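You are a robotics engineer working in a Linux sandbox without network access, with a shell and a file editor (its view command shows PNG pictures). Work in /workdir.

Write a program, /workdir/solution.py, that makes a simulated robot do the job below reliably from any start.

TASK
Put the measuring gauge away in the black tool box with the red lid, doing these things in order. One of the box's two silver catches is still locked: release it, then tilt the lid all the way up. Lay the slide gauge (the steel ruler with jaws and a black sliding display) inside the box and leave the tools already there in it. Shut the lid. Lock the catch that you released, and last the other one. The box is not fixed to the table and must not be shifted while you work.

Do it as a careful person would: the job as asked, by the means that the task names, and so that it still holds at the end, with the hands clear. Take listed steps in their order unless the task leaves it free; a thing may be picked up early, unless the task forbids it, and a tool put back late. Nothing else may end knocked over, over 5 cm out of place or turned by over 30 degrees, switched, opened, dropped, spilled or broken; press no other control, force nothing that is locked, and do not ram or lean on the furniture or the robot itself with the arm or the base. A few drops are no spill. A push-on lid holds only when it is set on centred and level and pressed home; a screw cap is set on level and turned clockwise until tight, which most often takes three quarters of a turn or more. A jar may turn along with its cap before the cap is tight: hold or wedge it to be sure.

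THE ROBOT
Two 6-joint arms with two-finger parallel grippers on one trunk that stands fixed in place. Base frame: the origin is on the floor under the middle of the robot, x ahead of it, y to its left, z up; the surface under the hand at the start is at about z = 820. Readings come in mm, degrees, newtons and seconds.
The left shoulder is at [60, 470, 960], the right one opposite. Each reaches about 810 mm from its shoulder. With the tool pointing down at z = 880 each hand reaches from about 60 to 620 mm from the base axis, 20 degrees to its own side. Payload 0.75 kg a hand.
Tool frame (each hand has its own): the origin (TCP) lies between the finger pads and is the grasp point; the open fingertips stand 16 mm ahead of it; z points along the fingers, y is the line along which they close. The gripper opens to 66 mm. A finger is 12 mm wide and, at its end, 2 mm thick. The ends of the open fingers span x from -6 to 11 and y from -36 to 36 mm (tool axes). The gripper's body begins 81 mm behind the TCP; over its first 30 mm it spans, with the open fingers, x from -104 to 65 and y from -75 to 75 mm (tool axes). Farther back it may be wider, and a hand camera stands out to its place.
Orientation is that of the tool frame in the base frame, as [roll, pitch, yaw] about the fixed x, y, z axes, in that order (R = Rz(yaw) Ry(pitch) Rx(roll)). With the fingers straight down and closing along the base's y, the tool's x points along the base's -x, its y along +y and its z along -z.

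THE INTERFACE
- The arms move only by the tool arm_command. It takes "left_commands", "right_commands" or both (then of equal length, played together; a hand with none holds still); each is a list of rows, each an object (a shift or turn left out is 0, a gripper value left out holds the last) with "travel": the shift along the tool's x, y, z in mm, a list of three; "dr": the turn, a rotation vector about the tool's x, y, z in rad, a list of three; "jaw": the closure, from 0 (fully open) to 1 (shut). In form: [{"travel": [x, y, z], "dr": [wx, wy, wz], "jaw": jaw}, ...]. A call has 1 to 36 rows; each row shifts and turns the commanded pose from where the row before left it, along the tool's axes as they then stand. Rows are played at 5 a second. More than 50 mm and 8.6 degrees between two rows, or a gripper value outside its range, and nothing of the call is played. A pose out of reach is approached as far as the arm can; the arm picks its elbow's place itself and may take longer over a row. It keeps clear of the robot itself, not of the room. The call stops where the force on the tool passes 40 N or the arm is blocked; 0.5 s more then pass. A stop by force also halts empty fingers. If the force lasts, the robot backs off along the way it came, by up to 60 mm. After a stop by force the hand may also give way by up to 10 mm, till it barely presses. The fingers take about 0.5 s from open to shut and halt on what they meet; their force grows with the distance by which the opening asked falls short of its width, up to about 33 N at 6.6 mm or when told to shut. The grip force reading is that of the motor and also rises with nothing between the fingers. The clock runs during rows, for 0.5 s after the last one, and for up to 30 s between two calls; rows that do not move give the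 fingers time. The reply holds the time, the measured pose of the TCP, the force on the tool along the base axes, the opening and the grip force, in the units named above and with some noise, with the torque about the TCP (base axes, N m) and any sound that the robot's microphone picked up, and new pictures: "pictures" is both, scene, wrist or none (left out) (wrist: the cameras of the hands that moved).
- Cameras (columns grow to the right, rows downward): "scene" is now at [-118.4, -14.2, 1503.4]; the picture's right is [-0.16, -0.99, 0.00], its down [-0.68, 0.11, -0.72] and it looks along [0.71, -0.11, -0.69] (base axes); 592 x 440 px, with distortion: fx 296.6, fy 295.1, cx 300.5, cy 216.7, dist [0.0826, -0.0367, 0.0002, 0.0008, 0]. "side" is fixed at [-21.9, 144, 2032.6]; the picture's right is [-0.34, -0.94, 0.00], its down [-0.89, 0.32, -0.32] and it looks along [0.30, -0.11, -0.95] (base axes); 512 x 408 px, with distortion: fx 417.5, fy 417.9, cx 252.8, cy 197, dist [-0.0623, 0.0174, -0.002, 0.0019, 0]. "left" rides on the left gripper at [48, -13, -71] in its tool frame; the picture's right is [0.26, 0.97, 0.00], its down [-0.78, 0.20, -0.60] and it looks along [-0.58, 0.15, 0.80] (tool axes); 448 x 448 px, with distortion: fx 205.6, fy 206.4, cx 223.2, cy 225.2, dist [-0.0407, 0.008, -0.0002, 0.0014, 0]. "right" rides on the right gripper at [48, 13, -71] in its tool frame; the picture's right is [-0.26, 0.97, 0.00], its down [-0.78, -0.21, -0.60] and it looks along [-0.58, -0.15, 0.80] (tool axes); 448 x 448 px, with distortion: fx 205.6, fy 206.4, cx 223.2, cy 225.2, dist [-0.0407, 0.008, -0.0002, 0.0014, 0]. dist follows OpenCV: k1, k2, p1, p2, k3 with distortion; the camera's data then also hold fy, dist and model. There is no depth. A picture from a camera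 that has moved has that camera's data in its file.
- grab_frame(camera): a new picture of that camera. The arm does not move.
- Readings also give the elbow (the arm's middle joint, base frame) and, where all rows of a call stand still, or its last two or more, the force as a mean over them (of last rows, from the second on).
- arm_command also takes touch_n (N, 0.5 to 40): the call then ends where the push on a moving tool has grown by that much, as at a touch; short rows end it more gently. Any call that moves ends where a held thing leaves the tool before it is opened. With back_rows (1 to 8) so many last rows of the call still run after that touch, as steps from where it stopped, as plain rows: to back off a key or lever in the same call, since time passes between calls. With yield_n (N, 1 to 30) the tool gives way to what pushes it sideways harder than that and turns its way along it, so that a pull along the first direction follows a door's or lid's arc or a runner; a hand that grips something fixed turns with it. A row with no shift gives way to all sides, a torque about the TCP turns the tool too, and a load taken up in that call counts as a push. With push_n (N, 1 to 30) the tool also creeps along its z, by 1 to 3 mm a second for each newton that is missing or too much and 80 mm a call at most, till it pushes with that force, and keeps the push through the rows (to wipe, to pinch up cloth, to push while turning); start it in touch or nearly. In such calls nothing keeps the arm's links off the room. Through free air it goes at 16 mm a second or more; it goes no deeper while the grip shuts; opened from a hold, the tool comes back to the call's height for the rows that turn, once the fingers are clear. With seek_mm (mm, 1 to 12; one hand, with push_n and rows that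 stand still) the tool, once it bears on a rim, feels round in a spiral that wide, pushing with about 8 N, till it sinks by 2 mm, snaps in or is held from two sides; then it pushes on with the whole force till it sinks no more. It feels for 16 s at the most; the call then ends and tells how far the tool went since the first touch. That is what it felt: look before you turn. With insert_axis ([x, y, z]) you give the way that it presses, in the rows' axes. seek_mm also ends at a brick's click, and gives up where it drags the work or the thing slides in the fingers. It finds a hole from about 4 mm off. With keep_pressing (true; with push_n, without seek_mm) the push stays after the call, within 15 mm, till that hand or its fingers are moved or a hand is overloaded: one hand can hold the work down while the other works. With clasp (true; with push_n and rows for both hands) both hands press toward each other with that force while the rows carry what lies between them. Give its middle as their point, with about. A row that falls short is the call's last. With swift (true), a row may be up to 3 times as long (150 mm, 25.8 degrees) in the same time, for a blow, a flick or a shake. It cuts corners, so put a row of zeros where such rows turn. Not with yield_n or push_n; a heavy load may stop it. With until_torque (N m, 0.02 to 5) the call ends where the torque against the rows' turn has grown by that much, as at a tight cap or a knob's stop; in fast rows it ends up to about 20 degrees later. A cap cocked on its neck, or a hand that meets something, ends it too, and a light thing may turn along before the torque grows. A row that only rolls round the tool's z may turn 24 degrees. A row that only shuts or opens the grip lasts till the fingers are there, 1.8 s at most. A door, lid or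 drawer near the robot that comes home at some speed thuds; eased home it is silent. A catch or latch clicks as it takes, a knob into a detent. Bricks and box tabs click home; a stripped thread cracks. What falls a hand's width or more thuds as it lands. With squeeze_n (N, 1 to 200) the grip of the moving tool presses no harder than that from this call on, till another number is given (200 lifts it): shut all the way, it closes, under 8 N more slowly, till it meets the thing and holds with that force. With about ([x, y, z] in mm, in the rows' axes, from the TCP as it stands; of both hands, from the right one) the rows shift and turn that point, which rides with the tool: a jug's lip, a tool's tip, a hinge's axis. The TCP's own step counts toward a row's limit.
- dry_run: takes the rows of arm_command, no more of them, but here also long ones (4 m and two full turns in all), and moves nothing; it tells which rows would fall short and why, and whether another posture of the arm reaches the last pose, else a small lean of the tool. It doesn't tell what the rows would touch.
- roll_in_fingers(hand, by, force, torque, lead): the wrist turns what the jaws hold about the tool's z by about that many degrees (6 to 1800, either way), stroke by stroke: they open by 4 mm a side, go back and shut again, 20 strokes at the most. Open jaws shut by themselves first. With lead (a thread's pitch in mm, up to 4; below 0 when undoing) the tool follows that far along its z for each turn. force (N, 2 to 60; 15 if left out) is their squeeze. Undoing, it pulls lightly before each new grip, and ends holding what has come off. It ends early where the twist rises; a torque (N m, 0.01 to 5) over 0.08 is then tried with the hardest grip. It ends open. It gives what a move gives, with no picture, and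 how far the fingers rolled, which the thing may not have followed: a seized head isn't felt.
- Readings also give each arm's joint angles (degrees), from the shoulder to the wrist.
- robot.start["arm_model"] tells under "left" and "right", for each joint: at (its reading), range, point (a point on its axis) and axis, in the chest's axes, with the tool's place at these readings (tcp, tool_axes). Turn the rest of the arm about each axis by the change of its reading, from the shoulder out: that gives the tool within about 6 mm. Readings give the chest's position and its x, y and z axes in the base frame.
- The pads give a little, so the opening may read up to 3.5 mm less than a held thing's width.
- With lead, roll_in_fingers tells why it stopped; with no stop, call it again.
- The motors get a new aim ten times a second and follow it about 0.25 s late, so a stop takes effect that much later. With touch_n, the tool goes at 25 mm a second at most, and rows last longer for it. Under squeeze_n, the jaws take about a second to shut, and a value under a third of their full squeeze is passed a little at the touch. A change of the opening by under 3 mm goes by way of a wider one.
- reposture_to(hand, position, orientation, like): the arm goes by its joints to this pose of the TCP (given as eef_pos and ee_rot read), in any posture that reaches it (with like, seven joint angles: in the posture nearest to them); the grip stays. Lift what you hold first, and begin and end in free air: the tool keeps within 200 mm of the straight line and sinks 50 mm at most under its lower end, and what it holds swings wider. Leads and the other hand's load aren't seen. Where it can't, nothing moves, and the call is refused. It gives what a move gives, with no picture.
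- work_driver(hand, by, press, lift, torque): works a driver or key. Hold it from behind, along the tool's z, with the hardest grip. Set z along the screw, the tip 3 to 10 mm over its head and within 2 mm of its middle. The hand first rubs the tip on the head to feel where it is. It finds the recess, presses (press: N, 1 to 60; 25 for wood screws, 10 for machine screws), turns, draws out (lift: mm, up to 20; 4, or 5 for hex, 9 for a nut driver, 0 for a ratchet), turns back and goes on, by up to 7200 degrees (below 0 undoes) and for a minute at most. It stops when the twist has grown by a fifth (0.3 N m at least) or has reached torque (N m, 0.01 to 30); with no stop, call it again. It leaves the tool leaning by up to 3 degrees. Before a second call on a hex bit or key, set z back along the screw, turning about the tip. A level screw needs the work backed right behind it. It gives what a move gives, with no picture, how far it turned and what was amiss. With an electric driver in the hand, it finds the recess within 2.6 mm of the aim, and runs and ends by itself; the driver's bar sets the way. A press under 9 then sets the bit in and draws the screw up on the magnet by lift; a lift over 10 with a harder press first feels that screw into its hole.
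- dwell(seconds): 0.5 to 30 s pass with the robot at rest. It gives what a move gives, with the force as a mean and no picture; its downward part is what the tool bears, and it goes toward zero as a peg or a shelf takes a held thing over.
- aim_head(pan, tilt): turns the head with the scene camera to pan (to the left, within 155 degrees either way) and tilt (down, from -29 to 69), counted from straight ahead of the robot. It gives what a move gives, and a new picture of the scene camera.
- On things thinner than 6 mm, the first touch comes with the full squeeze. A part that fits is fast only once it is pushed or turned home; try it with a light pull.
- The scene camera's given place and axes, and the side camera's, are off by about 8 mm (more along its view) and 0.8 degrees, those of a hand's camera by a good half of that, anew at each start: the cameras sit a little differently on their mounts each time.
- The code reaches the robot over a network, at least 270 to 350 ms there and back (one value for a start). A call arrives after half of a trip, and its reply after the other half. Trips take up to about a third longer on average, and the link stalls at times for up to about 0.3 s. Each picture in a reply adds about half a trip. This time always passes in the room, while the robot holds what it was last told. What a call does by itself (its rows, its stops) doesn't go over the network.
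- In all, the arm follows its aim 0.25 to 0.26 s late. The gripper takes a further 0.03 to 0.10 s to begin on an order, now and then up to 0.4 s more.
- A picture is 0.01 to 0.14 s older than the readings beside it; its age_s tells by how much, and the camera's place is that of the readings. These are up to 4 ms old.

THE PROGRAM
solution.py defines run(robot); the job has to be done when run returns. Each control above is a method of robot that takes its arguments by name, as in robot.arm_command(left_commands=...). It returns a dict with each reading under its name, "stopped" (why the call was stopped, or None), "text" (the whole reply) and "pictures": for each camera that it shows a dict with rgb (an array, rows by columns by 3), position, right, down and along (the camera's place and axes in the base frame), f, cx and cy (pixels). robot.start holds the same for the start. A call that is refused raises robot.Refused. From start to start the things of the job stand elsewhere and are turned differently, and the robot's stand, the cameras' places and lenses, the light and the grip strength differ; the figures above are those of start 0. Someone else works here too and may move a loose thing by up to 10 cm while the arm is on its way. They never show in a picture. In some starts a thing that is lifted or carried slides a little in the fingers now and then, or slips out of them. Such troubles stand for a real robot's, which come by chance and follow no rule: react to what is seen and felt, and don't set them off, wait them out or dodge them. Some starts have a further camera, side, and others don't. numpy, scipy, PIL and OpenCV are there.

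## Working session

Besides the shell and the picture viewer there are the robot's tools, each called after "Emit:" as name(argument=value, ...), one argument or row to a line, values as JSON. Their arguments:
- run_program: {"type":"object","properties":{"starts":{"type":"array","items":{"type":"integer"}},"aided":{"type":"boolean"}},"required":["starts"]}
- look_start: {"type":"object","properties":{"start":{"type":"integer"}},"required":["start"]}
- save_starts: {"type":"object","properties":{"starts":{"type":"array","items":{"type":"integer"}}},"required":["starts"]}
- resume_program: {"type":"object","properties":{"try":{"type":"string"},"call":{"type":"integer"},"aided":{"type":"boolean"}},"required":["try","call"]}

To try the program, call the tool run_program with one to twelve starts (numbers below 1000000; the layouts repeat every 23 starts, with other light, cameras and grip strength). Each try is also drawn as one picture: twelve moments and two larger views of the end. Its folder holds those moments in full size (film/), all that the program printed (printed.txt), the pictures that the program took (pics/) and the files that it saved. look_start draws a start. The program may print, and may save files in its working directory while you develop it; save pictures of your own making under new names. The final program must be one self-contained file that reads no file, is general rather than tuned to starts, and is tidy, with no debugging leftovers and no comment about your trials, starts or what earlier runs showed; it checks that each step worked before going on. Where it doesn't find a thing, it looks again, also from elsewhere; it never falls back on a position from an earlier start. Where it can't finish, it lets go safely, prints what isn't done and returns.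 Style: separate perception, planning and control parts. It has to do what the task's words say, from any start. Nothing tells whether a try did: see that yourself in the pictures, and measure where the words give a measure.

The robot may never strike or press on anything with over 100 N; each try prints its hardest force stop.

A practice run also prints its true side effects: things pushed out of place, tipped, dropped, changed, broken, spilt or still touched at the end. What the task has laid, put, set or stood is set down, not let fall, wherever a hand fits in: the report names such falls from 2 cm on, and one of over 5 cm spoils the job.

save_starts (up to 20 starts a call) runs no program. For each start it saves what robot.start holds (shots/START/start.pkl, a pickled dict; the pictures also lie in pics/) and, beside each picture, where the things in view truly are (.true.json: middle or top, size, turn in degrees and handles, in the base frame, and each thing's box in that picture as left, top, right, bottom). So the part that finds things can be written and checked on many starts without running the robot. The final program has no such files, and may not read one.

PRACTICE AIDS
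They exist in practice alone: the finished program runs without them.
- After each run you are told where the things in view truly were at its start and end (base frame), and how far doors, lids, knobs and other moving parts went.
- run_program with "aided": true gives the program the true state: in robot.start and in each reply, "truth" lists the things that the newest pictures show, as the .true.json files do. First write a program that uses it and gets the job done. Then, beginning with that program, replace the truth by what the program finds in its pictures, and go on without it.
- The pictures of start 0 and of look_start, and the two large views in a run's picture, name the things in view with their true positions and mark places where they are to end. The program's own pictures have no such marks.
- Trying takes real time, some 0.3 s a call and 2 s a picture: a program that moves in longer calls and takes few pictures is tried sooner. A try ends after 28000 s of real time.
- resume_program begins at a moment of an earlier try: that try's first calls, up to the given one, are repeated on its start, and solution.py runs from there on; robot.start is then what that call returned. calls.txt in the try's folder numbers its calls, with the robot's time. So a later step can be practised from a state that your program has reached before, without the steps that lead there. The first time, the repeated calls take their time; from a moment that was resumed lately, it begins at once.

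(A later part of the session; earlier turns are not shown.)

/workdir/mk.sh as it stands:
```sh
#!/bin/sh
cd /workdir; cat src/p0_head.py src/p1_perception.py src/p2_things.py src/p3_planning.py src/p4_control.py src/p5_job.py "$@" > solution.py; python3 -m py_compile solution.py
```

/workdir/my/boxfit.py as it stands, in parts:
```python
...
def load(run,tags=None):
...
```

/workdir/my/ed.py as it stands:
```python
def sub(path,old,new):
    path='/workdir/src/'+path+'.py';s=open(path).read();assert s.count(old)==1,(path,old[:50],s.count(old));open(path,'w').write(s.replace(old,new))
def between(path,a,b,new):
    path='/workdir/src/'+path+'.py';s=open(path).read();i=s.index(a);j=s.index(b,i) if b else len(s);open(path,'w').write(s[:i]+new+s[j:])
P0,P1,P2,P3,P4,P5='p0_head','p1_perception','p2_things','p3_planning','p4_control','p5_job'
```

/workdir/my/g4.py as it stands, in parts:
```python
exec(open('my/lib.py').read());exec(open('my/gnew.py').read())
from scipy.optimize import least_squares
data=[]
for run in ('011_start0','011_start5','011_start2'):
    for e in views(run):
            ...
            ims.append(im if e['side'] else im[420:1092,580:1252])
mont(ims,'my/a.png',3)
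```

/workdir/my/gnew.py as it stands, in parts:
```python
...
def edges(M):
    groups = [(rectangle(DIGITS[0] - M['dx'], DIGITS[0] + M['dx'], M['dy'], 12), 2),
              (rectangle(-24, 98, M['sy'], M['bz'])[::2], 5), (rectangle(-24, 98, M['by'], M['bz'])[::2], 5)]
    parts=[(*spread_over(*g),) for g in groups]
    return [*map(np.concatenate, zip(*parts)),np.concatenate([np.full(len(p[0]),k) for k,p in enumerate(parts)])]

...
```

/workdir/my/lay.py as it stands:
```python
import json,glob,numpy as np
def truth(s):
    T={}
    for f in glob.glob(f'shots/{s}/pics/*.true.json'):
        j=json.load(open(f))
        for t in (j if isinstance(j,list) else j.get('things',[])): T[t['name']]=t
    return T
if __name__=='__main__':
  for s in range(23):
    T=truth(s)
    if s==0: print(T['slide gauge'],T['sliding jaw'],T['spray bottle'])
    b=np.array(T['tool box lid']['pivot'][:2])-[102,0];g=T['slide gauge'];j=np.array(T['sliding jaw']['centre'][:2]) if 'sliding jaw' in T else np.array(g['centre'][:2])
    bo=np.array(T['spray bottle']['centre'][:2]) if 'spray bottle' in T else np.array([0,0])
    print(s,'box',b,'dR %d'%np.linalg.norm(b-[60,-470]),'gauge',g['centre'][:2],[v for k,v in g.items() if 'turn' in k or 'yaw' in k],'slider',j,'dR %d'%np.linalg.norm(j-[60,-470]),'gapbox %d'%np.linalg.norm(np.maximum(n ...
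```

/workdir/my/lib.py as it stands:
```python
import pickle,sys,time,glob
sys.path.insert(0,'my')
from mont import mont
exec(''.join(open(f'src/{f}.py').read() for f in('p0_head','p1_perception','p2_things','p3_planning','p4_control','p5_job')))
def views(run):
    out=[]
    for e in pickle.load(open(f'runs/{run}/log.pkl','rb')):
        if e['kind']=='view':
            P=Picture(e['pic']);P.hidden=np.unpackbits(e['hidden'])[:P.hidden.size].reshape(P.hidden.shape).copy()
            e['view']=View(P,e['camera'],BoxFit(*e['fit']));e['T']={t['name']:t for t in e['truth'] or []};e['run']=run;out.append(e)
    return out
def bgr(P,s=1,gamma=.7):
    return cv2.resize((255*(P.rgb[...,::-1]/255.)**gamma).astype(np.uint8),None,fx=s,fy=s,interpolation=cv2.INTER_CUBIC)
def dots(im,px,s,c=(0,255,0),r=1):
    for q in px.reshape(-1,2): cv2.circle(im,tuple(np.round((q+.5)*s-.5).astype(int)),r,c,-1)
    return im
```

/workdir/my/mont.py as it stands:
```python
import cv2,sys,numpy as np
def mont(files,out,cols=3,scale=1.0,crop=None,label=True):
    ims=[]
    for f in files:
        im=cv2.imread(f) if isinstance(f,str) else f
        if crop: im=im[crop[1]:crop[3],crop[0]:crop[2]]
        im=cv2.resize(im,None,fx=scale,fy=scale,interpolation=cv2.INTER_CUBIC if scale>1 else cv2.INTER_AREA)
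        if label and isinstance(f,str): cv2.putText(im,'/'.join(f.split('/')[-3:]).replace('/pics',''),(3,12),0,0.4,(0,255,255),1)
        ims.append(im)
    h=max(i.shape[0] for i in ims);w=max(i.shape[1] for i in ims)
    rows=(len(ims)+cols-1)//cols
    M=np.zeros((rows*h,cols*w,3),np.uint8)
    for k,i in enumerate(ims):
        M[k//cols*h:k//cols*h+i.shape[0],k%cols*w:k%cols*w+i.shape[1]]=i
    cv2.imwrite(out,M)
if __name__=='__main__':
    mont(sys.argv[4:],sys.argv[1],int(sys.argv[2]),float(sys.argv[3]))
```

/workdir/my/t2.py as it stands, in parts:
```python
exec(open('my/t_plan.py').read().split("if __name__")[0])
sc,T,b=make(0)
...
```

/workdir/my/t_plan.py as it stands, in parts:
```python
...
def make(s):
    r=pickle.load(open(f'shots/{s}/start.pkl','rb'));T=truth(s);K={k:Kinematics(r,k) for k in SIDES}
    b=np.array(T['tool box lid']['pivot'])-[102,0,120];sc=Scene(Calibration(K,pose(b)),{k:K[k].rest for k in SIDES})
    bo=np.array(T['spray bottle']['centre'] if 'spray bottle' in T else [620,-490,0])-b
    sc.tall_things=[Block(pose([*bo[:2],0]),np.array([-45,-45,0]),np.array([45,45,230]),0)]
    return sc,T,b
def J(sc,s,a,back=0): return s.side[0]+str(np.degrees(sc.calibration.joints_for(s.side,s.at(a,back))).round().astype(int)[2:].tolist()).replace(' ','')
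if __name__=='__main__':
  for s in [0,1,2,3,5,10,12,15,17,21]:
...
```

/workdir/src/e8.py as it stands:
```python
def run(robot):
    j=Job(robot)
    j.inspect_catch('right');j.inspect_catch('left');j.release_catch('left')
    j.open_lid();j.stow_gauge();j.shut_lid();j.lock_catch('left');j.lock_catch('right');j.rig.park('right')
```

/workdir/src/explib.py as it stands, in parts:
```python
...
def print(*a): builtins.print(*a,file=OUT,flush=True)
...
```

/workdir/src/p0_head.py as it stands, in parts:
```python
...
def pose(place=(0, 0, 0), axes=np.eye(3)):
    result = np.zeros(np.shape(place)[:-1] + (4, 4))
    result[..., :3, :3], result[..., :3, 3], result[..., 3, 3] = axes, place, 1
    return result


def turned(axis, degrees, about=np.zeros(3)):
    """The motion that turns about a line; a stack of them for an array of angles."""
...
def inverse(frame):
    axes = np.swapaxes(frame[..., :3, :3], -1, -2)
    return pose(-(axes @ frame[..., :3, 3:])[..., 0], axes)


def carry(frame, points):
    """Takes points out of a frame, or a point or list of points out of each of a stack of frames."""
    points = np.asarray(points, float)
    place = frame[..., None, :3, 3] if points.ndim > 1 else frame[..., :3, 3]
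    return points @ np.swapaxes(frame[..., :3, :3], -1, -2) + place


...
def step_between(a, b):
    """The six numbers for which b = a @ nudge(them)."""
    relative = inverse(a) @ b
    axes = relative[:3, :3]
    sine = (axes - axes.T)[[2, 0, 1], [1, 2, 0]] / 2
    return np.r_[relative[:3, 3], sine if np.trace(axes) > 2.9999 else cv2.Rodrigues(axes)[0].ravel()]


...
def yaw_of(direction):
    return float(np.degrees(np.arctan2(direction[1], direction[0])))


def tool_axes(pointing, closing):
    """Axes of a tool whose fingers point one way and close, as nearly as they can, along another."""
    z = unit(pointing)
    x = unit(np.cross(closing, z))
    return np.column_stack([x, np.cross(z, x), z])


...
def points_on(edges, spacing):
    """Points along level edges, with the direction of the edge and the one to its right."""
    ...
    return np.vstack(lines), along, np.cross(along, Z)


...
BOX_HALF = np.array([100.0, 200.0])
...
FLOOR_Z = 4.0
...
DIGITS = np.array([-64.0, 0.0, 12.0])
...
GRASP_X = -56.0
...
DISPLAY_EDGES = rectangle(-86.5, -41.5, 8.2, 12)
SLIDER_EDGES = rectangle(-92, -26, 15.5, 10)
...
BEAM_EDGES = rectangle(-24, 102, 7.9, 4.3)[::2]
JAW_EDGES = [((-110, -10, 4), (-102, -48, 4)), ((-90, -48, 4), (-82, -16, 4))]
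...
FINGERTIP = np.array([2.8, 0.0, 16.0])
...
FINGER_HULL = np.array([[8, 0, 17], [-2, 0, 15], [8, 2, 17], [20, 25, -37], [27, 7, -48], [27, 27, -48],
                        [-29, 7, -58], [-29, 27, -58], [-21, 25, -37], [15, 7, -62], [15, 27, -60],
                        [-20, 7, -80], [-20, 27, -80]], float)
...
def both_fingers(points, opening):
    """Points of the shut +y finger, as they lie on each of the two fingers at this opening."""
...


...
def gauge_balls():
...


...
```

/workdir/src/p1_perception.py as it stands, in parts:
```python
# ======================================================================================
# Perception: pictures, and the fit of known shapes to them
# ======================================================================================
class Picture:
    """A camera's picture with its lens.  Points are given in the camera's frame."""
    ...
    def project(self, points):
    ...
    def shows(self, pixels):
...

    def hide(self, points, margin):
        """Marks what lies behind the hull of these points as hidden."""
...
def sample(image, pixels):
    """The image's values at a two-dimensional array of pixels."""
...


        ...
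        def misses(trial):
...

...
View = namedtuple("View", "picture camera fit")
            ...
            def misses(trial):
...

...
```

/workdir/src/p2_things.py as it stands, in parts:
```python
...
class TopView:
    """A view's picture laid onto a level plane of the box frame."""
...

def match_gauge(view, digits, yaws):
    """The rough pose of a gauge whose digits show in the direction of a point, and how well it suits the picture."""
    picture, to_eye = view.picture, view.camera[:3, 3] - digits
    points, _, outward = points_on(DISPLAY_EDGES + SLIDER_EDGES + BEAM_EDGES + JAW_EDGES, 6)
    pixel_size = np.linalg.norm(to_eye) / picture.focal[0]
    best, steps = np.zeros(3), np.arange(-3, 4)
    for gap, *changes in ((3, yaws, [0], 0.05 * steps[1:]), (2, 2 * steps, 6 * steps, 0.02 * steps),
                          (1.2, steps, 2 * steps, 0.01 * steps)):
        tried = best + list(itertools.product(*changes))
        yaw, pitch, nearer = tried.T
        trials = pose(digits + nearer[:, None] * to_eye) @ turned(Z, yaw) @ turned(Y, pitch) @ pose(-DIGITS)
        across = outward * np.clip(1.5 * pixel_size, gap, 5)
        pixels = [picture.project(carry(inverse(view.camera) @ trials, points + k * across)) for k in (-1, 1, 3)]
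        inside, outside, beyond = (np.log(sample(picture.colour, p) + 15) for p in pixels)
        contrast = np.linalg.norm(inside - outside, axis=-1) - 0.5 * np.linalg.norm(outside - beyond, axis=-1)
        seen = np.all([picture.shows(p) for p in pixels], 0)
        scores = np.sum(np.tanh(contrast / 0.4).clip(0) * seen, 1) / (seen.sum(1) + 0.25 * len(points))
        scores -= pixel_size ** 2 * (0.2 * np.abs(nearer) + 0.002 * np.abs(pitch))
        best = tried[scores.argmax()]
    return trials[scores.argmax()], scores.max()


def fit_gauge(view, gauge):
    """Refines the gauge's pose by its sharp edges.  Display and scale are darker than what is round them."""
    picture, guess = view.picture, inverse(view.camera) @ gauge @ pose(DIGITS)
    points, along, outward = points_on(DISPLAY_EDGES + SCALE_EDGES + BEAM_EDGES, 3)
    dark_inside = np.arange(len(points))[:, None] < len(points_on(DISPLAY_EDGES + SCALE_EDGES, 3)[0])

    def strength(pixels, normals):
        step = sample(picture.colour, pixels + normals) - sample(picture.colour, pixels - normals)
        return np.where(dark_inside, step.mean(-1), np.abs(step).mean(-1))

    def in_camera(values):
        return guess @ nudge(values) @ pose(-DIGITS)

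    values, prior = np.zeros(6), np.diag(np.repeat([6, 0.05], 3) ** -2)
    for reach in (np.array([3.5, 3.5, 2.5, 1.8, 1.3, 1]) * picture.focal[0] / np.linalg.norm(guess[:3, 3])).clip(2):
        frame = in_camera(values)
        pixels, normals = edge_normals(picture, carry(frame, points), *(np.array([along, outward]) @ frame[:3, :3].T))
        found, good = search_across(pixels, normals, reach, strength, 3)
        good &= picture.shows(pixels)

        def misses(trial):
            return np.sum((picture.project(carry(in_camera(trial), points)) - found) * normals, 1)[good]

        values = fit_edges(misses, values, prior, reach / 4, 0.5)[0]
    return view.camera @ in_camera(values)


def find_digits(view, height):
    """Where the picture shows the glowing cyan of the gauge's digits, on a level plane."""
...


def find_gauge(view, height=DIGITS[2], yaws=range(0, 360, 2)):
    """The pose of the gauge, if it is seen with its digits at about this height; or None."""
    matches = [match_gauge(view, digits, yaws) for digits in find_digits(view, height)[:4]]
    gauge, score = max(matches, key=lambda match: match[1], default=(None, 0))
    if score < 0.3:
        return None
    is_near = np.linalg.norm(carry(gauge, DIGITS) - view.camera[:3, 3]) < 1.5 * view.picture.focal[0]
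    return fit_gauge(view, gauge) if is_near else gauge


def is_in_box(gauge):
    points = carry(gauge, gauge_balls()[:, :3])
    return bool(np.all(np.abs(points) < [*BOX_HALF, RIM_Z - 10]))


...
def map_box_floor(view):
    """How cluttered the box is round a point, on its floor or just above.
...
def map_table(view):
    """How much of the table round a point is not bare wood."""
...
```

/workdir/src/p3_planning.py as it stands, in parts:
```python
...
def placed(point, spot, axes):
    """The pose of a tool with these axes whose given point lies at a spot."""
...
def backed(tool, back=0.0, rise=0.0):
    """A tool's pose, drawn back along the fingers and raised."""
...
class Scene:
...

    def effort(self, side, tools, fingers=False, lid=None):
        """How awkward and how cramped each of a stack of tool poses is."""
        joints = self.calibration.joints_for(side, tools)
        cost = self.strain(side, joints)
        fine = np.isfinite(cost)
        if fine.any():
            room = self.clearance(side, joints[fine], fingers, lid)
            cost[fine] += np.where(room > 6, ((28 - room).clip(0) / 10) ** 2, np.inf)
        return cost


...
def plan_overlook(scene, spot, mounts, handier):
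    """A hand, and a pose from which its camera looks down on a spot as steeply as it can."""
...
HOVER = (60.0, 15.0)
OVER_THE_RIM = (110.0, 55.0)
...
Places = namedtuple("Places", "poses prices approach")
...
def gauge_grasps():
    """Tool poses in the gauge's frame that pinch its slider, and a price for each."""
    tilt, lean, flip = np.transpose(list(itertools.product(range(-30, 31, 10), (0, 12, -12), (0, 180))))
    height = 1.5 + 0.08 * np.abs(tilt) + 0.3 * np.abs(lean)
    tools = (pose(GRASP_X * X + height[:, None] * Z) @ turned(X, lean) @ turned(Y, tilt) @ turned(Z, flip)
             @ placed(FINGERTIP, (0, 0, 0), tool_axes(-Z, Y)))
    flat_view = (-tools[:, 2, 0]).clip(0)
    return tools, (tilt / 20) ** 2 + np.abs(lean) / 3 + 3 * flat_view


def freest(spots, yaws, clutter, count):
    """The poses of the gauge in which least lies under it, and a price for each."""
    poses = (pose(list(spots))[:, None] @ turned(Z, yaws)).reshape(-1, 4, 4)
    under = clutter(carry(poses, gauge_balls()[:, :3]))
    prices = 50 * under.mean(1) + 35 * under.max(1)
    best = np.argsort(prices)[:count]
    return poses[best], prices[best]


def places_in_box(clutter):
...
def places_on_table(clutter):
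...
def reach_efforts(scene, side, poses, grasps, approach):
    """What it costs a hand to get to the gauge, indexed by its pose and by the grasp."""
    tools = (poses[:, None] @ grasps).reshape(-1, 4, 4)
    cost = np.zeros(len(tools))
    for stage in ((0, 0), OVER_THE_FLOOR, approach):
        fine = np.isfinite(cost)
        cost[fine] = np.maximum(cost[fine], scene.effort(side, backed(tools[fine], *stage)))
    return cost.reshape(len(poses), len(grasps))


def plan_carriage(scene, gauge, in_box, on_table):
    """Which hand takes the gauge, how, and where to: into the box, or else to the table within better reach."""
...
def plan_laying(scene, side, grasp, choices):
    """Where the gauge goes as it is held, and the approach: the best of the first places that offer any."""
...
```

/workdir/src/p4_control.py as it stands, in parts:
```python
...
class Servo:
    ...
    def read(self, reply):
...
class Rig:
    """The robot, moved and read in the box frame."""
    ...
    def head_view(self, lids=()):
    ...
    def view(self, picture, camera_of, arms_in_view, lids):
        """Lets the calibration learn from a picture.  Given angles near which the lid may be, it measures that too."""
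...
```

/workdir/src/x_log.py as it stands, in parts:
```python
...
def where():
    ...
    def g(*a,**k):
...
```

```bash
cd /workdir && cat > my/t4.py <<'E'
exec(open('my/t_plan.py').read().split("if __name__")[0].replace("'p3_planning'","'p2_things','p3_planning'"))
L=pickle.load(open('runs/007_start0/log.pkl','rb'));e=L[91];P=Picture(e['r']['pictures']['right']);M=e['M']['right']
for h in both_fingers(FINGER_HULL,66):P.hide(carry(inverse(M),h),5)
v=View(P,e['tool']['right']@M,None);floor=map_box_floor(v);tv=TopView(v,4,half_size=BOX_HALF+30,cell=1);beds=places_in_box(floor)
ims=[tv.colour[...,::-1].astype(np.uint8),cv2.cvtColor((floor(tv.points)*255).astype(np.uint8),cv2.COLOR_GRAY2BGR)]
print(v.camera[:3,3],beds.prices.round())
c0=cheapest
def cheapest(o,c,w):
    o=list(o)
    if 'gauge' in w: print('   costs',[round(float(x[0]),1) for x in o],end=' ')
    return c0(o,c,w)
for s in range(23):
    sc,T,b=make(s);sc.lid=105;sc.catches={'left':70,'right':70};g=T['slide gauge'];t=time.time()
    r=pickle.load(open(f'shots/{s}/start.pkl','rb'));P=Picture(r['pictures']['scene']);hv=View(P,pose(-b)@P.stated_pose,None);table=places_on_table(map_table(hv))
    G=pose(np.array([*g['centre'][:2],820])-b)@turned(Z,g['yaw'])@pose([0,19,0])
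    c=plan_carriage(sc,G,beds,table);o=plan_overlook(sc,(-10,0),e['M'],'right');pl=plan_laying(sc,c.side,c.grasp,[c.places])[0]
    print(s,b[:2],c.side,c.grasp[:3,2].round(2),c.grasp[0,0].round(),pl[:3,3],round(yaw_of(pl[:3,0])),o[0],(o[1]@e['M'][o[0]])[:3,2].round(1),carry(o[1],FINGERTIP).round(),'%.1fs'%(time.time()-t))
cv2.imwrite('my/a.png',np.hstack(ims))
E
cat > my/g3.py <<'E'
exec(open('my/lib.py').read())
from lay import truth
for run in ('011_start0','011_start5','011_start2'):
    for e in views(run):
        if e['n']<58 or e['side']=='left': continue
        v=e['view'];held=e['side'] and e['opening']<40;t=time.time()
        G=find_gauge(v,carry(e['tool'],FINGERTIP)[2]+10 if held else 12,*([np.arange(70,110,2)] if held and e["n"]>72 else []))
        print(run,e['n'],e['side'],*([None] if G is None else (carry(G,DIGITS).round(1),'%.1f'%yaw_of(G[:3,0]),'tilt',np.degrees(G[2,:2]).round(1),carry(inverse(G)@e['tool'],FINGERTIP).round(1) if held else '','%.2f'%(time.time()-t))))
class R: pass
out=[]
for s in range(40):
    r=R();r.start=pickle.load(open(f'shots/{s}/start.pkl','rb'));T=truth(s);g=T['slide gauge'];rig=Rig(r)
    G=pose(np.array([*g['centre'][:2],820])-np.array(T['tool box lid']['pivot'])+[102,0,120])@turned(Z,g['yaw'])@pose([0,19,0])
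    v=rig.head_view();F=max((match_gauge(v,d,range(0,360,2)) for d in find_digits(v,12)[:4]),key=lambda m:m[1])
    out.append('%d:%.2f%s'%(s,F[1],(step_between(G@pose(DIGITS),F[0]@pose(DIGITS))*[1,1,1,57,57,57])[[0,1,2,4,5]].round().astype(int).tolist()))
print(' '.join(out).replace(', ',','))
E
export OMP_NUM_THREADS=1; timeout 500 python3 my/g3.py > my/o1.txt & timeout 500 python3 my/t4.py; wait; cat my/o1.txt
```

```text
[ -51.81568384 -153.04483665  285.10327246] [ 0.  0.  1.  1.  1.  2.  2.  2.  2.  2.  2.  3.  3.  3.  3.  3.  3.  3.  3.  4.  4.  4.  4.  4.  5.  5.  5.  5.  6.  6.  6.  6.  7.  7.  7.  7.  7.  7.  7.  7. 11. 12. 12. 13. 13. 13. 14. 14. 14. 14. 14. 14. 14. 15.
 16. 16. 16. 16. 16. 16. 16. 16. 17. 17. 17. 17. 17. 17. 17. 18. 18. 18. 18. 18. 18. 18. 19. 19. 19. 19.]
   costs [7.3] 0 [390.  20.] right [ 0.17  0.2  -0.96] 1.0 [-10.  40.   4.] 78 right [-0.1 -0.1 -1. ] [  0.  20. 186.] 2.8s
   costs [12.7] 1 [460.  93.] right [ 0.5   0.18 -0.85] 1.0 [-5. 40.  4.] 78 left [-0.2  0.1 -1. ] [  7. -20. 187.] 2.3s
   costs [11.7] 2 [510.  30.] right [ 0.5   0.18 -0.85] 1.0 [-5. 40.  4.] 78 left [-0.2  0.  -1. ] [ 15.  -9. 187.] 1.2s
   costs [5.2] 3 [364. -30.] right [ 0.    0.21 -0.98] 1.0 [-10.  40.   4.] 78 right [-0.1 -0.1 -1. ] [  0.  20. 186.] 3.2s
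   costs [8.1] 4 [429.  20.] right [ 0.34  0.2  -0.92] 1.0 [-5. 50.  4.] 78 right [-0.1 -0.1 -1. ] [  0.  20. 186.] 2.3s
   costs [8.1] 5 [369.  70.] right [ 0.34  0.2  -0.92] -1.0 [-5. 50.  4.] 78 right [-0.1 -0.1 -1. ] [  0.  20. 186.] 2.9s
   costs [8.3] 6 [414.  20.] right [ 0.34  0.2  -0.92] 1.0 [-5. 50.  4.] 78 right [-0.1 -0.1 -1. ] [  0.  20. 186.] 2.6s
   costs [7.5] 7 [460. -12.] right [ 0.34  0.2  -0.92] 1.0 [-5. 50.  4.] 78 right [-0.1 -0.1 -1. ] [  0.  20. 186.] 1.8s
   costs [8.4] 8 [428.  20.] right [ 0.34  0.2  -0.92] -1.0 [-5. 50.  4.] 78 right [-0.1 -0.1 -1. ] [  0.  20. 186.] 2.3s
   costs [7.4] 9 [379.  70.] right [ 0.34  0.2  -0.92] 1.0 [-5. 50.  4.] 78 left [-0.2  0.1 -1. ] [  7. -20. 187.] 2.8s
   costs [13.6] 10 [435.  70.] right [ 0.34  0.2  -0.92] -1.0 [-15.  30.   4.] 78 left [-0.2  0.1 -1. ] [  7. -20. 187.] 2.3s
   costs [5.9] 11 [363.  20.] right [ 0.17  0.2  -0.96] 1.0 [-10.  40.   4.] 78 right [-0.1 -0.1 -1. ] [  0.  20. 186.] 3.2s
   costs [6.3] 12 [460. -86.] right [ 0.17  0.2  -0.96] 1.0 [-10.  40.   4.] 78 right [-0.1 -0.1 -1. ] [  0.  20. 186.] 1.9s
   costs [6.1] 13 [390.  20.] right [ 0.17  0.2  -0.96] 1.0 [-10.  40.   4.] 78 right [-0.1 -0.1 -1. ] [  0.  20. 186.] 2.6s
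   costs [7.9] 14 [423.  20.] right [ 0.34  0.2  -0.92] 1.0 [-5. 50.  4.] 78 right [-0.1 -0.1 -1. ] [  0.  20. 186.] 2.0s
   costs [inf, 18.8] 15 [460. 178.] right [ 0.  0. -1.] 1.0 [-220. -200.    0.] 90 left [-0.2  0.1 -1. ] [  7. -20. 187.] 7.9s
   costs [7.5] 16 [458. -30.] right [ 0.34  0.2  -0.92] 1.0 [-5. 50.  4.] 78 right [-0.1 -0.1 -1. ] [  0.  20. 186.] 1.5s
   costs [inf, 21.8] 17 [460.  57.] right [-0.17  0.   -0.98] -1.0 [-220.    0.    0.] 90 left [-0.2  0.1 -1. ] [  7. -20. 187.] 9.3s
   costs [9.2] 18 [460.   2.] right [ 0.34  0.2  -0.92] 1.0 [-5. 50.  4.] 78 right [-0.2 -0.  -1. ] [  9.  12. 186.] 1.8s
   costs [7.4] 19 [460.  -3.] right [ 0.34  0.2  -0.92] 1.0 [-5. 50.  4.] 78 right [-0.2 -0.  -1. ] [  9.  12. 186.] 1.7s
   costs [7.4] 20 [415.  20.] right [ 0.34  0.2  -0.92] 1.0 [-5. 50.  4.] 78 right [-0.1 -0.1 -1. ] [  0.  20. 186.] 2.6s
   costs [5.9] 21 [428. -30.] right [ 0.17  0.2  -0.96] 1.0 [-10.  40.   4.] 78 right [-0.1 -0.1 -1. ] [  0.  20. 186.] 2.3s
   costs [9.0] 22 [460. -11.] right [ 0.34  0.2  -0.92] 1.0 [-5. 50.  4.] 78 right [-0.1 -0.1 -1. ] [  0.  20. 186.] 1.8s
011_start0 58 None [ -16.1 -322.6   12. ] -144.0 tilt [0. 0.]  0.21
011_start0 61 right [ -21.5 -322.5   11.2] -143.2 tilt [-0.2  0.1]  0.24
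011_start0 63 right [ -20.6 -322.1   13.1] -143.3 tilt [ 0.  -0.9]  0.22
011_start0 65 right [ -20.7 -322.    13.7] -143.1 tilt [-1.  -0.3]  0.22
011_start0 69 right [ -25.1 -319.5   25.2] -141.6 tilt [ 1.7 -1.2] [-55.2  -0.1  -0.1] 0.20
011_start0 72 right [ -6.7 -70.6 177.4] 85.1 tilt [-0.7  0. ] [-54.8  -0.3  -0.2] 0.20
011_start0 74 right [ -0.9 -33.1  56.6] 84.6 tilt [-0.8 -0.4] [-54.8  -0.4   0.2] 0.13
011_start0 81 right [ -1.9 -28.   17.2] 83.9 tilt [0.2 0.2]  0.18
011_start5 59 None [ 105.  -348.5   12. ] 13.0 tilt [0. 0.]  0.17
011_start5 63 right [  99.1 -346.7   14.4] 13.8 tilt [-2.3 -0.2]  0.21
011_start5 65 right [  98.8 -346.9   24.3] 13.9 tilt [-8.  -1.6]  0.25
011_start5 67 right [  98.4 -347.    22.9] 13.5 tilt [-8.2 -1.3]  0.24
011_start5 71 right [  97.  -341.2   26.4] 11.8 tilt [-1.6 -0.3] [-57.9  -0.3  -0.5] 0.21
011_start5 75 right [ -2.7 -67.2 171.5] 83.3 tilt [-1.5 -0. ] [-58.   -0.3  -0.7] 0.14
011_start5 77 right [  1.5 -26.1  57.7] 82.9 tilt [-0.6 -0.3] [-57.9  -0.3  -0.5] 0.13
011_start5 84 right [ -2.3 -26.7  13.1] 83.4 tilt [-0.1  0.3]  0.19
011_start2 60 right [-109.  -469.6    9.5] -114.7 tilt [-10.3   0.4]  0.22
011_start2 62 right [-111.8 -469.2   14. ] -119.9 tilt [ 0.1 -0.8]  0.22
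011_start2 64 right [-114.1 -469.2   16.6] -119.6 tilt [-2.   0.2]  0.20
011_start2 66 right [-114.9 -469.8   16.3] -119.8 tilt [-1.3  1.1]  0.22
011_start2 68 right [-115.1 -470.    16.5] -119.5 tilt [-0.4  0.7]  0.21
011_start2 72 right [-117.1 -470.5   28.5] -117.8 tilt [-5.3 -1.1] [-40.9   1.6   2.8] 0.17
011_start2 76 right [   0.9 -118.4  165.1] 94.4 tilt [-2.4  1.1] [-42.6   0.1   0.3] 0.12
011_start2 78 right [  5.1 -65.1  57.7] 94.3 tilt [-2.8  1.4] [-42.2   0.1   0.5] 0.12
011_start2 85 right [  4.7 -41.   14.1] 93.5 tilt [ 0.7 -0.4]  0.18
0:0.61[-3,4,0,0,-1] 1:0.63[-4,1,0,0,0] 2:0.58[0,3,0,0,-1] 3:0.65[3,2,0,0,1] 4:0.70[5,-1,0,0,0] 5:0.58[3,-2,0,0,-1] 6:0.62[0,-4,0,0,2] 7:0.55[-2,3,0,0,-1] 8:0.62[2,2,0,0,-1] 9:0.55[1,2,0,0,2] 10:0.68[2,-4,0,0,0] 11:0.62[4,1,0,0,1] 12:0.69[3,0,0,0,1] 13:0.65[4,1,0,0,-2] 14:0.67[3,-1,0,0,0] 15:0.64[-1,5,0,0,-1] 16:0.62[2,-3,0,0,-1] 17:0.66[3,1,0,0,0] 18:0.71[3,0,0,0,0] 19:0.65[2,1,0,0,-2] 20:0.51[0,3,0,0,2] 21:0.67[3,-2,0,0,-1] 22:0.47[-2,4,0,0,0] 23:0.57[-3,4,0,0,-2] 24:0.60[-6,0,0,0,0] 25:0.64[0,3,0,0,-1] 26:0.63[6,0,0,0,0] 27:0.68[6,1,0,0,0] 28:0.58[5,-1,0,0,-1] 29:0.59[-1,-4,0,0,2] 30:0.53[-4,3,0,0,-1] 31:0.63[1,2,0,0,-1] 32:0.57[3,4,0,0,2] 33:0.66[3,-4,0,0,1] 34:0.63[4,1,0,0,1] 35:0.71[3,-1,0,0,1] 36:0.66[3,1,0,0,-2] 37:0.66[3,0,0,0,1] 38:0.56[-2,2,0,0,0] 39:0.60[3,-1,0,0,-1]
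```

```bash
cd /workdir && python3 - <<'E'
exec(open('my/ed.py').read())
between(P2,"def match_gauge","def fit_gauge",'''def match_gauge(view, digits, yaws):
    """The rough pose of a level gauge whose digits show where a point does, and how well it suits the picture."""
    picture, to_eye = view.picture, view.camera[:3, 3] - digits
    points, _, outward = points_on(DISPLAY_EDGES + SLIDER_EDGES + BEAM_EDGES + JAW_EDGES, 6)
    pixel_size = np.linalg.norm(to_eye) / picture.focal[0]
    best, steps = np.zeros(2), np.arange(-3, 4)
    for gap, *changes in ((3, yaws, 0.05 * steps[1:]), (1.2, steps, 0.015 * steps)):
        tried = best + list(itertools.product(*changes))
        yaw, nearer = tried.T
        trials = pose(digits + nearer[:, None] * to_eye) @ turned(Z, yaw) @ pose(-DIGITS)
        across = outward * np.clip(1.5 * pixel_size, gap, 5)
        pixels = [picture.project(carry(inverse(view.camera) @ trials, points + k * across)) for k in (-1, 1, 3)]
        inside, outside, beyond = (np.log(sample(picture.colour, p) + 15) for p in pixels)
        contrast = np.linalg.norm(inside - outside, axis=-1) - 0.5 * np.linalg.norm(outside - beyond, axis=-1)
        seen = np.all([picture.shows(p) for p in pixels], 0)
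        scores = np.sum(np.tanh(contrast / 0.4).clip(0) * seen, 1) / (seen.sum(1) + 0.25 * len(points))
        scores -= 0.2 * pixel_size ** 2 * np.abs(nearer)
        best = tried[scores.argmax()]
    return trials[scores.argmax()], scores.max()


''')
sub(P2,'''    """Refines the gauge's pose by its sharp edges.  Display and scale are darker than what is round them."""''','''    """Refines the gauge's pose by its sharp edges, and gives the share of them that fits."""''')
sub(P2,"    return view.camera @ in_camera(values)\n","    return view.camera @ in_camera(values), np.sum(np.abs(misses(values)) < 0.7) / (picture.shows(pixels).sum() + 10)\n")
between(P2,"    is_near = ","def is_in_box",'''    to_eye = view.camera[:3, 3] - carry(gauge, DIGITS)
    if np.linalg.norm(to_eye) > 1.5 * view.picture.focal[0]:
        return gauge
    fits = []
    for pitch, nearer in itertools.product((0, 12, -12, 24, -24), (0, 0.06, -0.06)):
        fitted, share = fit_gauge(view, pose(nearer * to_eye) @ gauge @ turned(Y, pitch, DIGITS))
        fits.append((fitted, share - 0.5 * np.linalg.norm(fitted[:2, 2])))
    return max(fits, key=lambda fit: fit[1])[0]


''')
between(P3,"    tilt, lean, flip =","def freest",'''    tilt, flip = np.transpose(list(itertools.product(range(-30, 31, 5), (0, 180))))
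    height = 1.5 + 0.08 * np.abs(tilt)
    tools = (pose(GRASP_X * X + height[:, None] * Z) @ turned(Y, tilt) @ turned(Z, flip)
             @ placed(FINGERTIP, (0, 0, 0), tool_axes(-Z, Y)))
    camera_below = (-tools[:, 2, 0]).clip(0)
    return tools, (tilt / 20) ** 2 + 3 * camera_below


''')
sub(P3,"def effort(self, side, tools, fingers=False, lid=None):","def effort(self, side, tools, fingers=False, lid=None, least_room=6):")
sub(P3,"np.where(room > 6,","np.where(room > least_room,")
sub(P3,"scene.effort(side, backed(tools[fine], *stage)))","scene.effort(side, backed(tools[fine], *stage), least_room=11))")
E
export OMP_NUM_THREADS=1; sed -i 's/range(40)/range(0)/' my/g3.py; timeout 500 python3 my/g3.py > my/o1.txt & timeout 500 python3 my/t4.py | cut -c1-95; wait; cat my/o1.txt
```

```text
[ -51.81568384 -153.04483665  285.10327246] [ 0.  0.  1.  1.  1.  2.  2.  2.  2.  2.  2.  3.  3
 16. 16. 16. 16. 16. 16. 16. 16. 17. 17. 17. 17. 17. 17. 17. 18. 18. 18. 18. 18. 18. 18. 19. 19
   costs [21.8, 32.0] 0 [390.  20.] right [-0.42  0.   -0.91] 1.0 [ 5. 10.  4.] -102 right [-0.
   costs [inf, 19.6] 1 [460.  93.] right [ 0.17  0.   -0.98] 1.0 [-220.   50.    0.] 90 left [-
   costs [inf, 19.2] 2 [510.  30.] right [-0.09  0.   -1.  ] -1.0 [-220.    0.    0.] 90 left [
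   costs [9.1] 3 [364. -30.] right [ 0.  0. -1.] -1.0 [ 5. 50.  4.] 78 right [-0.1 -0.1 -1. ] [
   costs [18.6, 26.6] 4 [429.  20.] right [-0.5   0.   -0.87] -1.0 [ 5. 10.  4.] -102 right [-0
   costs [inf, 33.3] 5 [369.  70.] right [ 0.  0. -1.] -1.0 [ -60. -400.    0.] 90 right [-0.1 
   costs [inf, 32.1] 6 [414.  20.] right [ 0.  0. -1.] -1.0 [  20. -400.    0.] 45 right [-0.1 
   costs [21.3, 19.2] 7 [460. -12.] right [ 0.  0. -1.] 1.0 [-220.   50.    0.] 90 right [-0.1 
   costs [18.6, 32.6] 8 [428.  20.] right [-0.5   0.   -0.87] -1.0 [ 5. 10.  4.] -102 right [-0
   costs [20.1, 34.1] 9 [379.  70.] right [-0.5   0.   -0.87] -1.0 [ 5. 10.  4.] -102 left [-0.
   costs [inf, inf] 
011_start0 58 None [ -16.1 -322.6   12. ] -144.0 tilt [0. 0.]  0.19
011_start0 61 right [ -21.5 -322.5   11.2] -143.2 tilt [-0.2  0.1]  0.55
011_start0 63 right [ -20.7 -322.1   13.5] -143.2 tilt [-0.1 -1.1]  0.63
011_start0 65 right [ -20.7 -322.    13.9] -143.3 tilt [ 0.1 -0.9]  0.62
011_start0 69 right [ -25.1 -319.6   25.1] -141.5 tilt [ 1. -1.] [-55.1  -0.2   0.1] 0.68
011_start0 72 right [ -6.7 -70.6 177.3] 85.0 tilt [-0.5 -0. ] [-54.8  -0.3  -0.1] 0.64
011_start0 74 right [ -0.9 -33.1  56.8] 84.6 tilt [-0.8 -0.5] [-54.8  -0.3  -0. ] 0.56
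011_start0 81 right [ -1.9 -28.   16.7] 83.9 tilt [0.3 0.2]  0.62
011_start5 59 None [ 105.  -348.5   12. ] 13.0 tilt [0. 0.]  0.14
011_start5 63 right [  98.9 -346.7   13.2] 13.7 tilt [-1.  -0.3]  0.62
011_start5 65 right [  98.1 -347.    14.2] 13.7 tilt [-0.7 -0.2]  0.63
011_start5 67 right [  98.3 -347.4   15.1] 13.7 tilt [-0.8 -0.3]  0.58
011_start5 71 right [  97.  -341.2   26.4] 11.8 tilt [-1.6 -0.4] [-57.9  -0.3  -0.5] 0.64
011_start5 75 right [ -2.7 -67.2 171.4] 83.3 tilt [-1.3 -0.1] [-58.   -0.3  -0.6] 0.51
011_start5 77 right [  1.5 -26.1  57.8] 82.9 tilt [-0.6 -0.3] [-58.   -0.3  -0.6] 0.57
011_start5 84 right [ -2.3 -26.7  13.1] 83.4 tilt [-0.1  0.3]  0.64
011_start2 60 right [-112.1 -468.9   14.8] -119.8 tilt [ 0.1 -1.5]  0.59
011_start2 62 right [-111.5 -469.2   13.6] -119.9 tilt [ 0.1 -0.6]  0.63
011_start2 64 right [-112.5 -467.3   19. ] -119.8 tilt [-3.3  0.8]  0.57
011_start2 66 right [-115.1 -470.1   16. ] -119.6 tilt [-0.7  0.6]  0.58
011_start2 68 right [-115.1 -470.1   16.4] -119.4 tilt [-0.4  0.5]  0.54
011_start2 72 right [-117.4 -471.6   29.1] -115.6 tilt [-1.3 -0. ] [-42.8   0.2   0.6] 0.71
011_start2 76 right [   1.  -118.3  165. ] 94.4 tilt [-2.3  1. ] [-42.7   0.2   0.4] 0.57
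011_start2 78 right [  5.2 -64.9  57.5] 94.4 tilt [-2.5  1.5] [-42.5   0.1   0.5] 0.60
011_start2 85 right [  4.1 -47.6  24. ] 93.4 tilt [-1.5 -0.3]  0.69
Traceback (most recent call last):
  File "/workdir/my/t4.py", line 16, in <module>
    c=plan_carriage(sc,G,beds,table);o=plan_overlook(sc,(-10,0),e['M'],'right');pl=plan_laying(sc,c.side,c.grasp,[c.places])[0]
  File "<string>", line 1095, in plan_carriage
  File "/workdir/my/t4.py", line 11, in cheapest
    return c0(o,c,w)
  File "<string>", line 921, in cheapest
Trouble: no hand has reach and room to carry the gauge
```

```bash
cd /workdir && python3 - <<'E'
exec(open('my/ed.py').read())
between(P3,"def freest","def reach_efforts",'''def freest(spots, yaws, clutter, count):
    """Of the gauge's poses with its slider on these spots, those in which least lies under it, with prices."""
    poses = (pose(list(spots))[:, None] @ turned(Z, yaws) @ pose(-GRASP_X * X)).reshape(-1, 4, 4)
    under = clutter(carry(poses, gauge_balls()[:, :3]))
    prices = 40 * under.mean(1) + 30 * under.max(1)
    best = np.argsort(prices)[:count]
    return poses[best], prices[best]


def places_in_box(clutter):
    """The hand fits between the box's walls only near its middle line."""
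    spots = list(itertools.product((-6, -3, 0, 3, 6), range(-100, 101, 10), [FLOOR_Z]))
    poses, prices = map(np.concatenate, zip(*(freest(spots, yaw + np.arange(-12, 13, 4), clutter, 40)
                                              for yaw in (90, -90))))
    return Places(poses, prices - prices.min(), OVER_THE_RIM)


def places_on_table(clutter):
    spots = itertools.product(range(-260, 61, 40), range(-400, 401, 50), [0])
    return Places(*freest(spots, np.arange(0, 360, 45), clutter, 150), HOVER)


''')
E
export OMP_NUM_THREADS=1; timeout 500 python3 my/t4.py | cut -c1-110;./mk.sh src/e8.py src/x_log.py
```

```text
[ -51.81568384 -153.04483665  285.10327246] [ 0.  0.  1.  1.  2.  2.  3.  3.  3.  3.  4.  4.  4.  5.  5.  5.  
 13. 13. 14. 14. 14. 14. 14. 14. 15. 15. 15. 16. 16. 16. 16. 16. 16. 16. 17. 17. 17. 17. 17. 17. 18. 18.]
   costs [5.2] 0 [390.  20.] right [ 0.09  0.   -1.  ] 1.0 [ 1.79369365 35.45501185  4.        ] 82 right [-0.
   costs [14.2, 16.0] 1 [460.  93.] right [ 0.5   0.   -0.87] 1.0 [ 0.90636253 35.86358681  4.        ] 86 lef
   costs [13.4] 2 [510.  30.] right [ 0.5   0.   -0.87] 1.0 [ 0.90636253 35.86358681  4.        ] 86 left [-0.
   costs [2.0] 3 [364. -30.] right [ 0.  0. -1.] -1.0 [ 5.64305469 44.77626564  4.        ] 78 right [-0.1 -0.
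   costs [6.9] 4 [429.  20.] right [ 0.17  0.   -0.98] 1.0 [ 8.64305469 34.77626564  4.        ] 78 right [-0.
   costs [8.0] 5 [369.  70.] right [ 0.17  0.   -0.98] 1.0 [ 8.64305469 34.77626564  4.        ] 78 right [-0.
   costs [6.6] 6 [414.  20.] right [ 0.17  0.   -0.98] -1.0 [ 8.64305469 44.77626564  4.        ] 78 right [-0
   costs [6.4] 7 [460. -12.] right [ 0.17  0.   -0.98] 1.0 [ 8.64305469 44.77626564  4.        ] 78 right [-0.
   costs [7.1] 8 [428.  20.] right [ 0.17  0.   -0.98] 1.0 [ 8.64305469 34.77626564  4.        ] 78 right [-0.
   costs [8.5] 9 [379.  70.] right [ 0.26  0.   -0.97] 1.0 [-2.09363747 35.86358681  4.        ] 86 left [-0.2
   costs [11.5] 10 [435.  70.] right [ 0.34  0.   -0.94] -1.0 [ 4.79369365 35.45501185  4.        ] 82 left [-
   costs [2.9] 11 [363.  20.] right [ 0.09  0.   -1.  ] -1.0 [ 5.64305469 44.77626564  4.        ] 78 right [-
   costs [2.4] 12 [460. -86.] right [ 0.  0. -1.] 1.0 [ 5.64305469 44.77626564  4.        ] 78 right [-0.1 -0.
   costs [4.6] 13 [390.  20.] right [ 0.09  0.   -1.  ] -1.0 [ 5.64305469 34.77626564  4.        ] 78 right [-
   costs [6.1] 14 [423.  20.] right [ 0.17  0.   -0.98] 1.0 [ 8.64305469 44.77626564  4.        ] 78 right [-0
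   costs [inf, 15.5] 15 [460. 178.] right [ 0.  0. -1.] 1.0 [-220. -194.    0.] 90 left [-0.2  0.1 -1. ] [  7.
   costs [6.1] 16 [458. -30.] right [ 0.17  0.   -0.98] -1.0 [ 8.64305469 44.77626564  4.        ] 78 right [-
   costs [inf, 18.6] 17 [460.  57.] right [-0.17  0.   -0.98] -1.0 [-220.    6.    0.] 90 left [-0.2  0.1 -1. 
   costs [8.7] 18 [460.   2.] right [ 0.26  0.   -0.97] 1.0 [ 4.79369365 45.45501185  4.        ] 82 right [-0
   costs [6.9] 19 [460.  -3.] right [ 0.17  0.   -0.98] 1.0 [ 8.64305469 34.77626564  4.        ] 78 right [-0
   costs [6.0] 20 [415.  20.] right [ 0.17  0.   -0.98] 1.0 [ 8.64305469 44.77626564  4.        ] 78 right [-0
   costs [2.9] 21 [428. -30.] right [ 0.09  0.   -1.  ] -1.0 [ 5.64305469 44.77626564  4.        ] 78 right [-
   costs [17.7, 18.0] 22 [460. -11.] right [-0.5   0.   -0.87] -1.0 [-5.64305469 35.22373436  4.        ] -102
```

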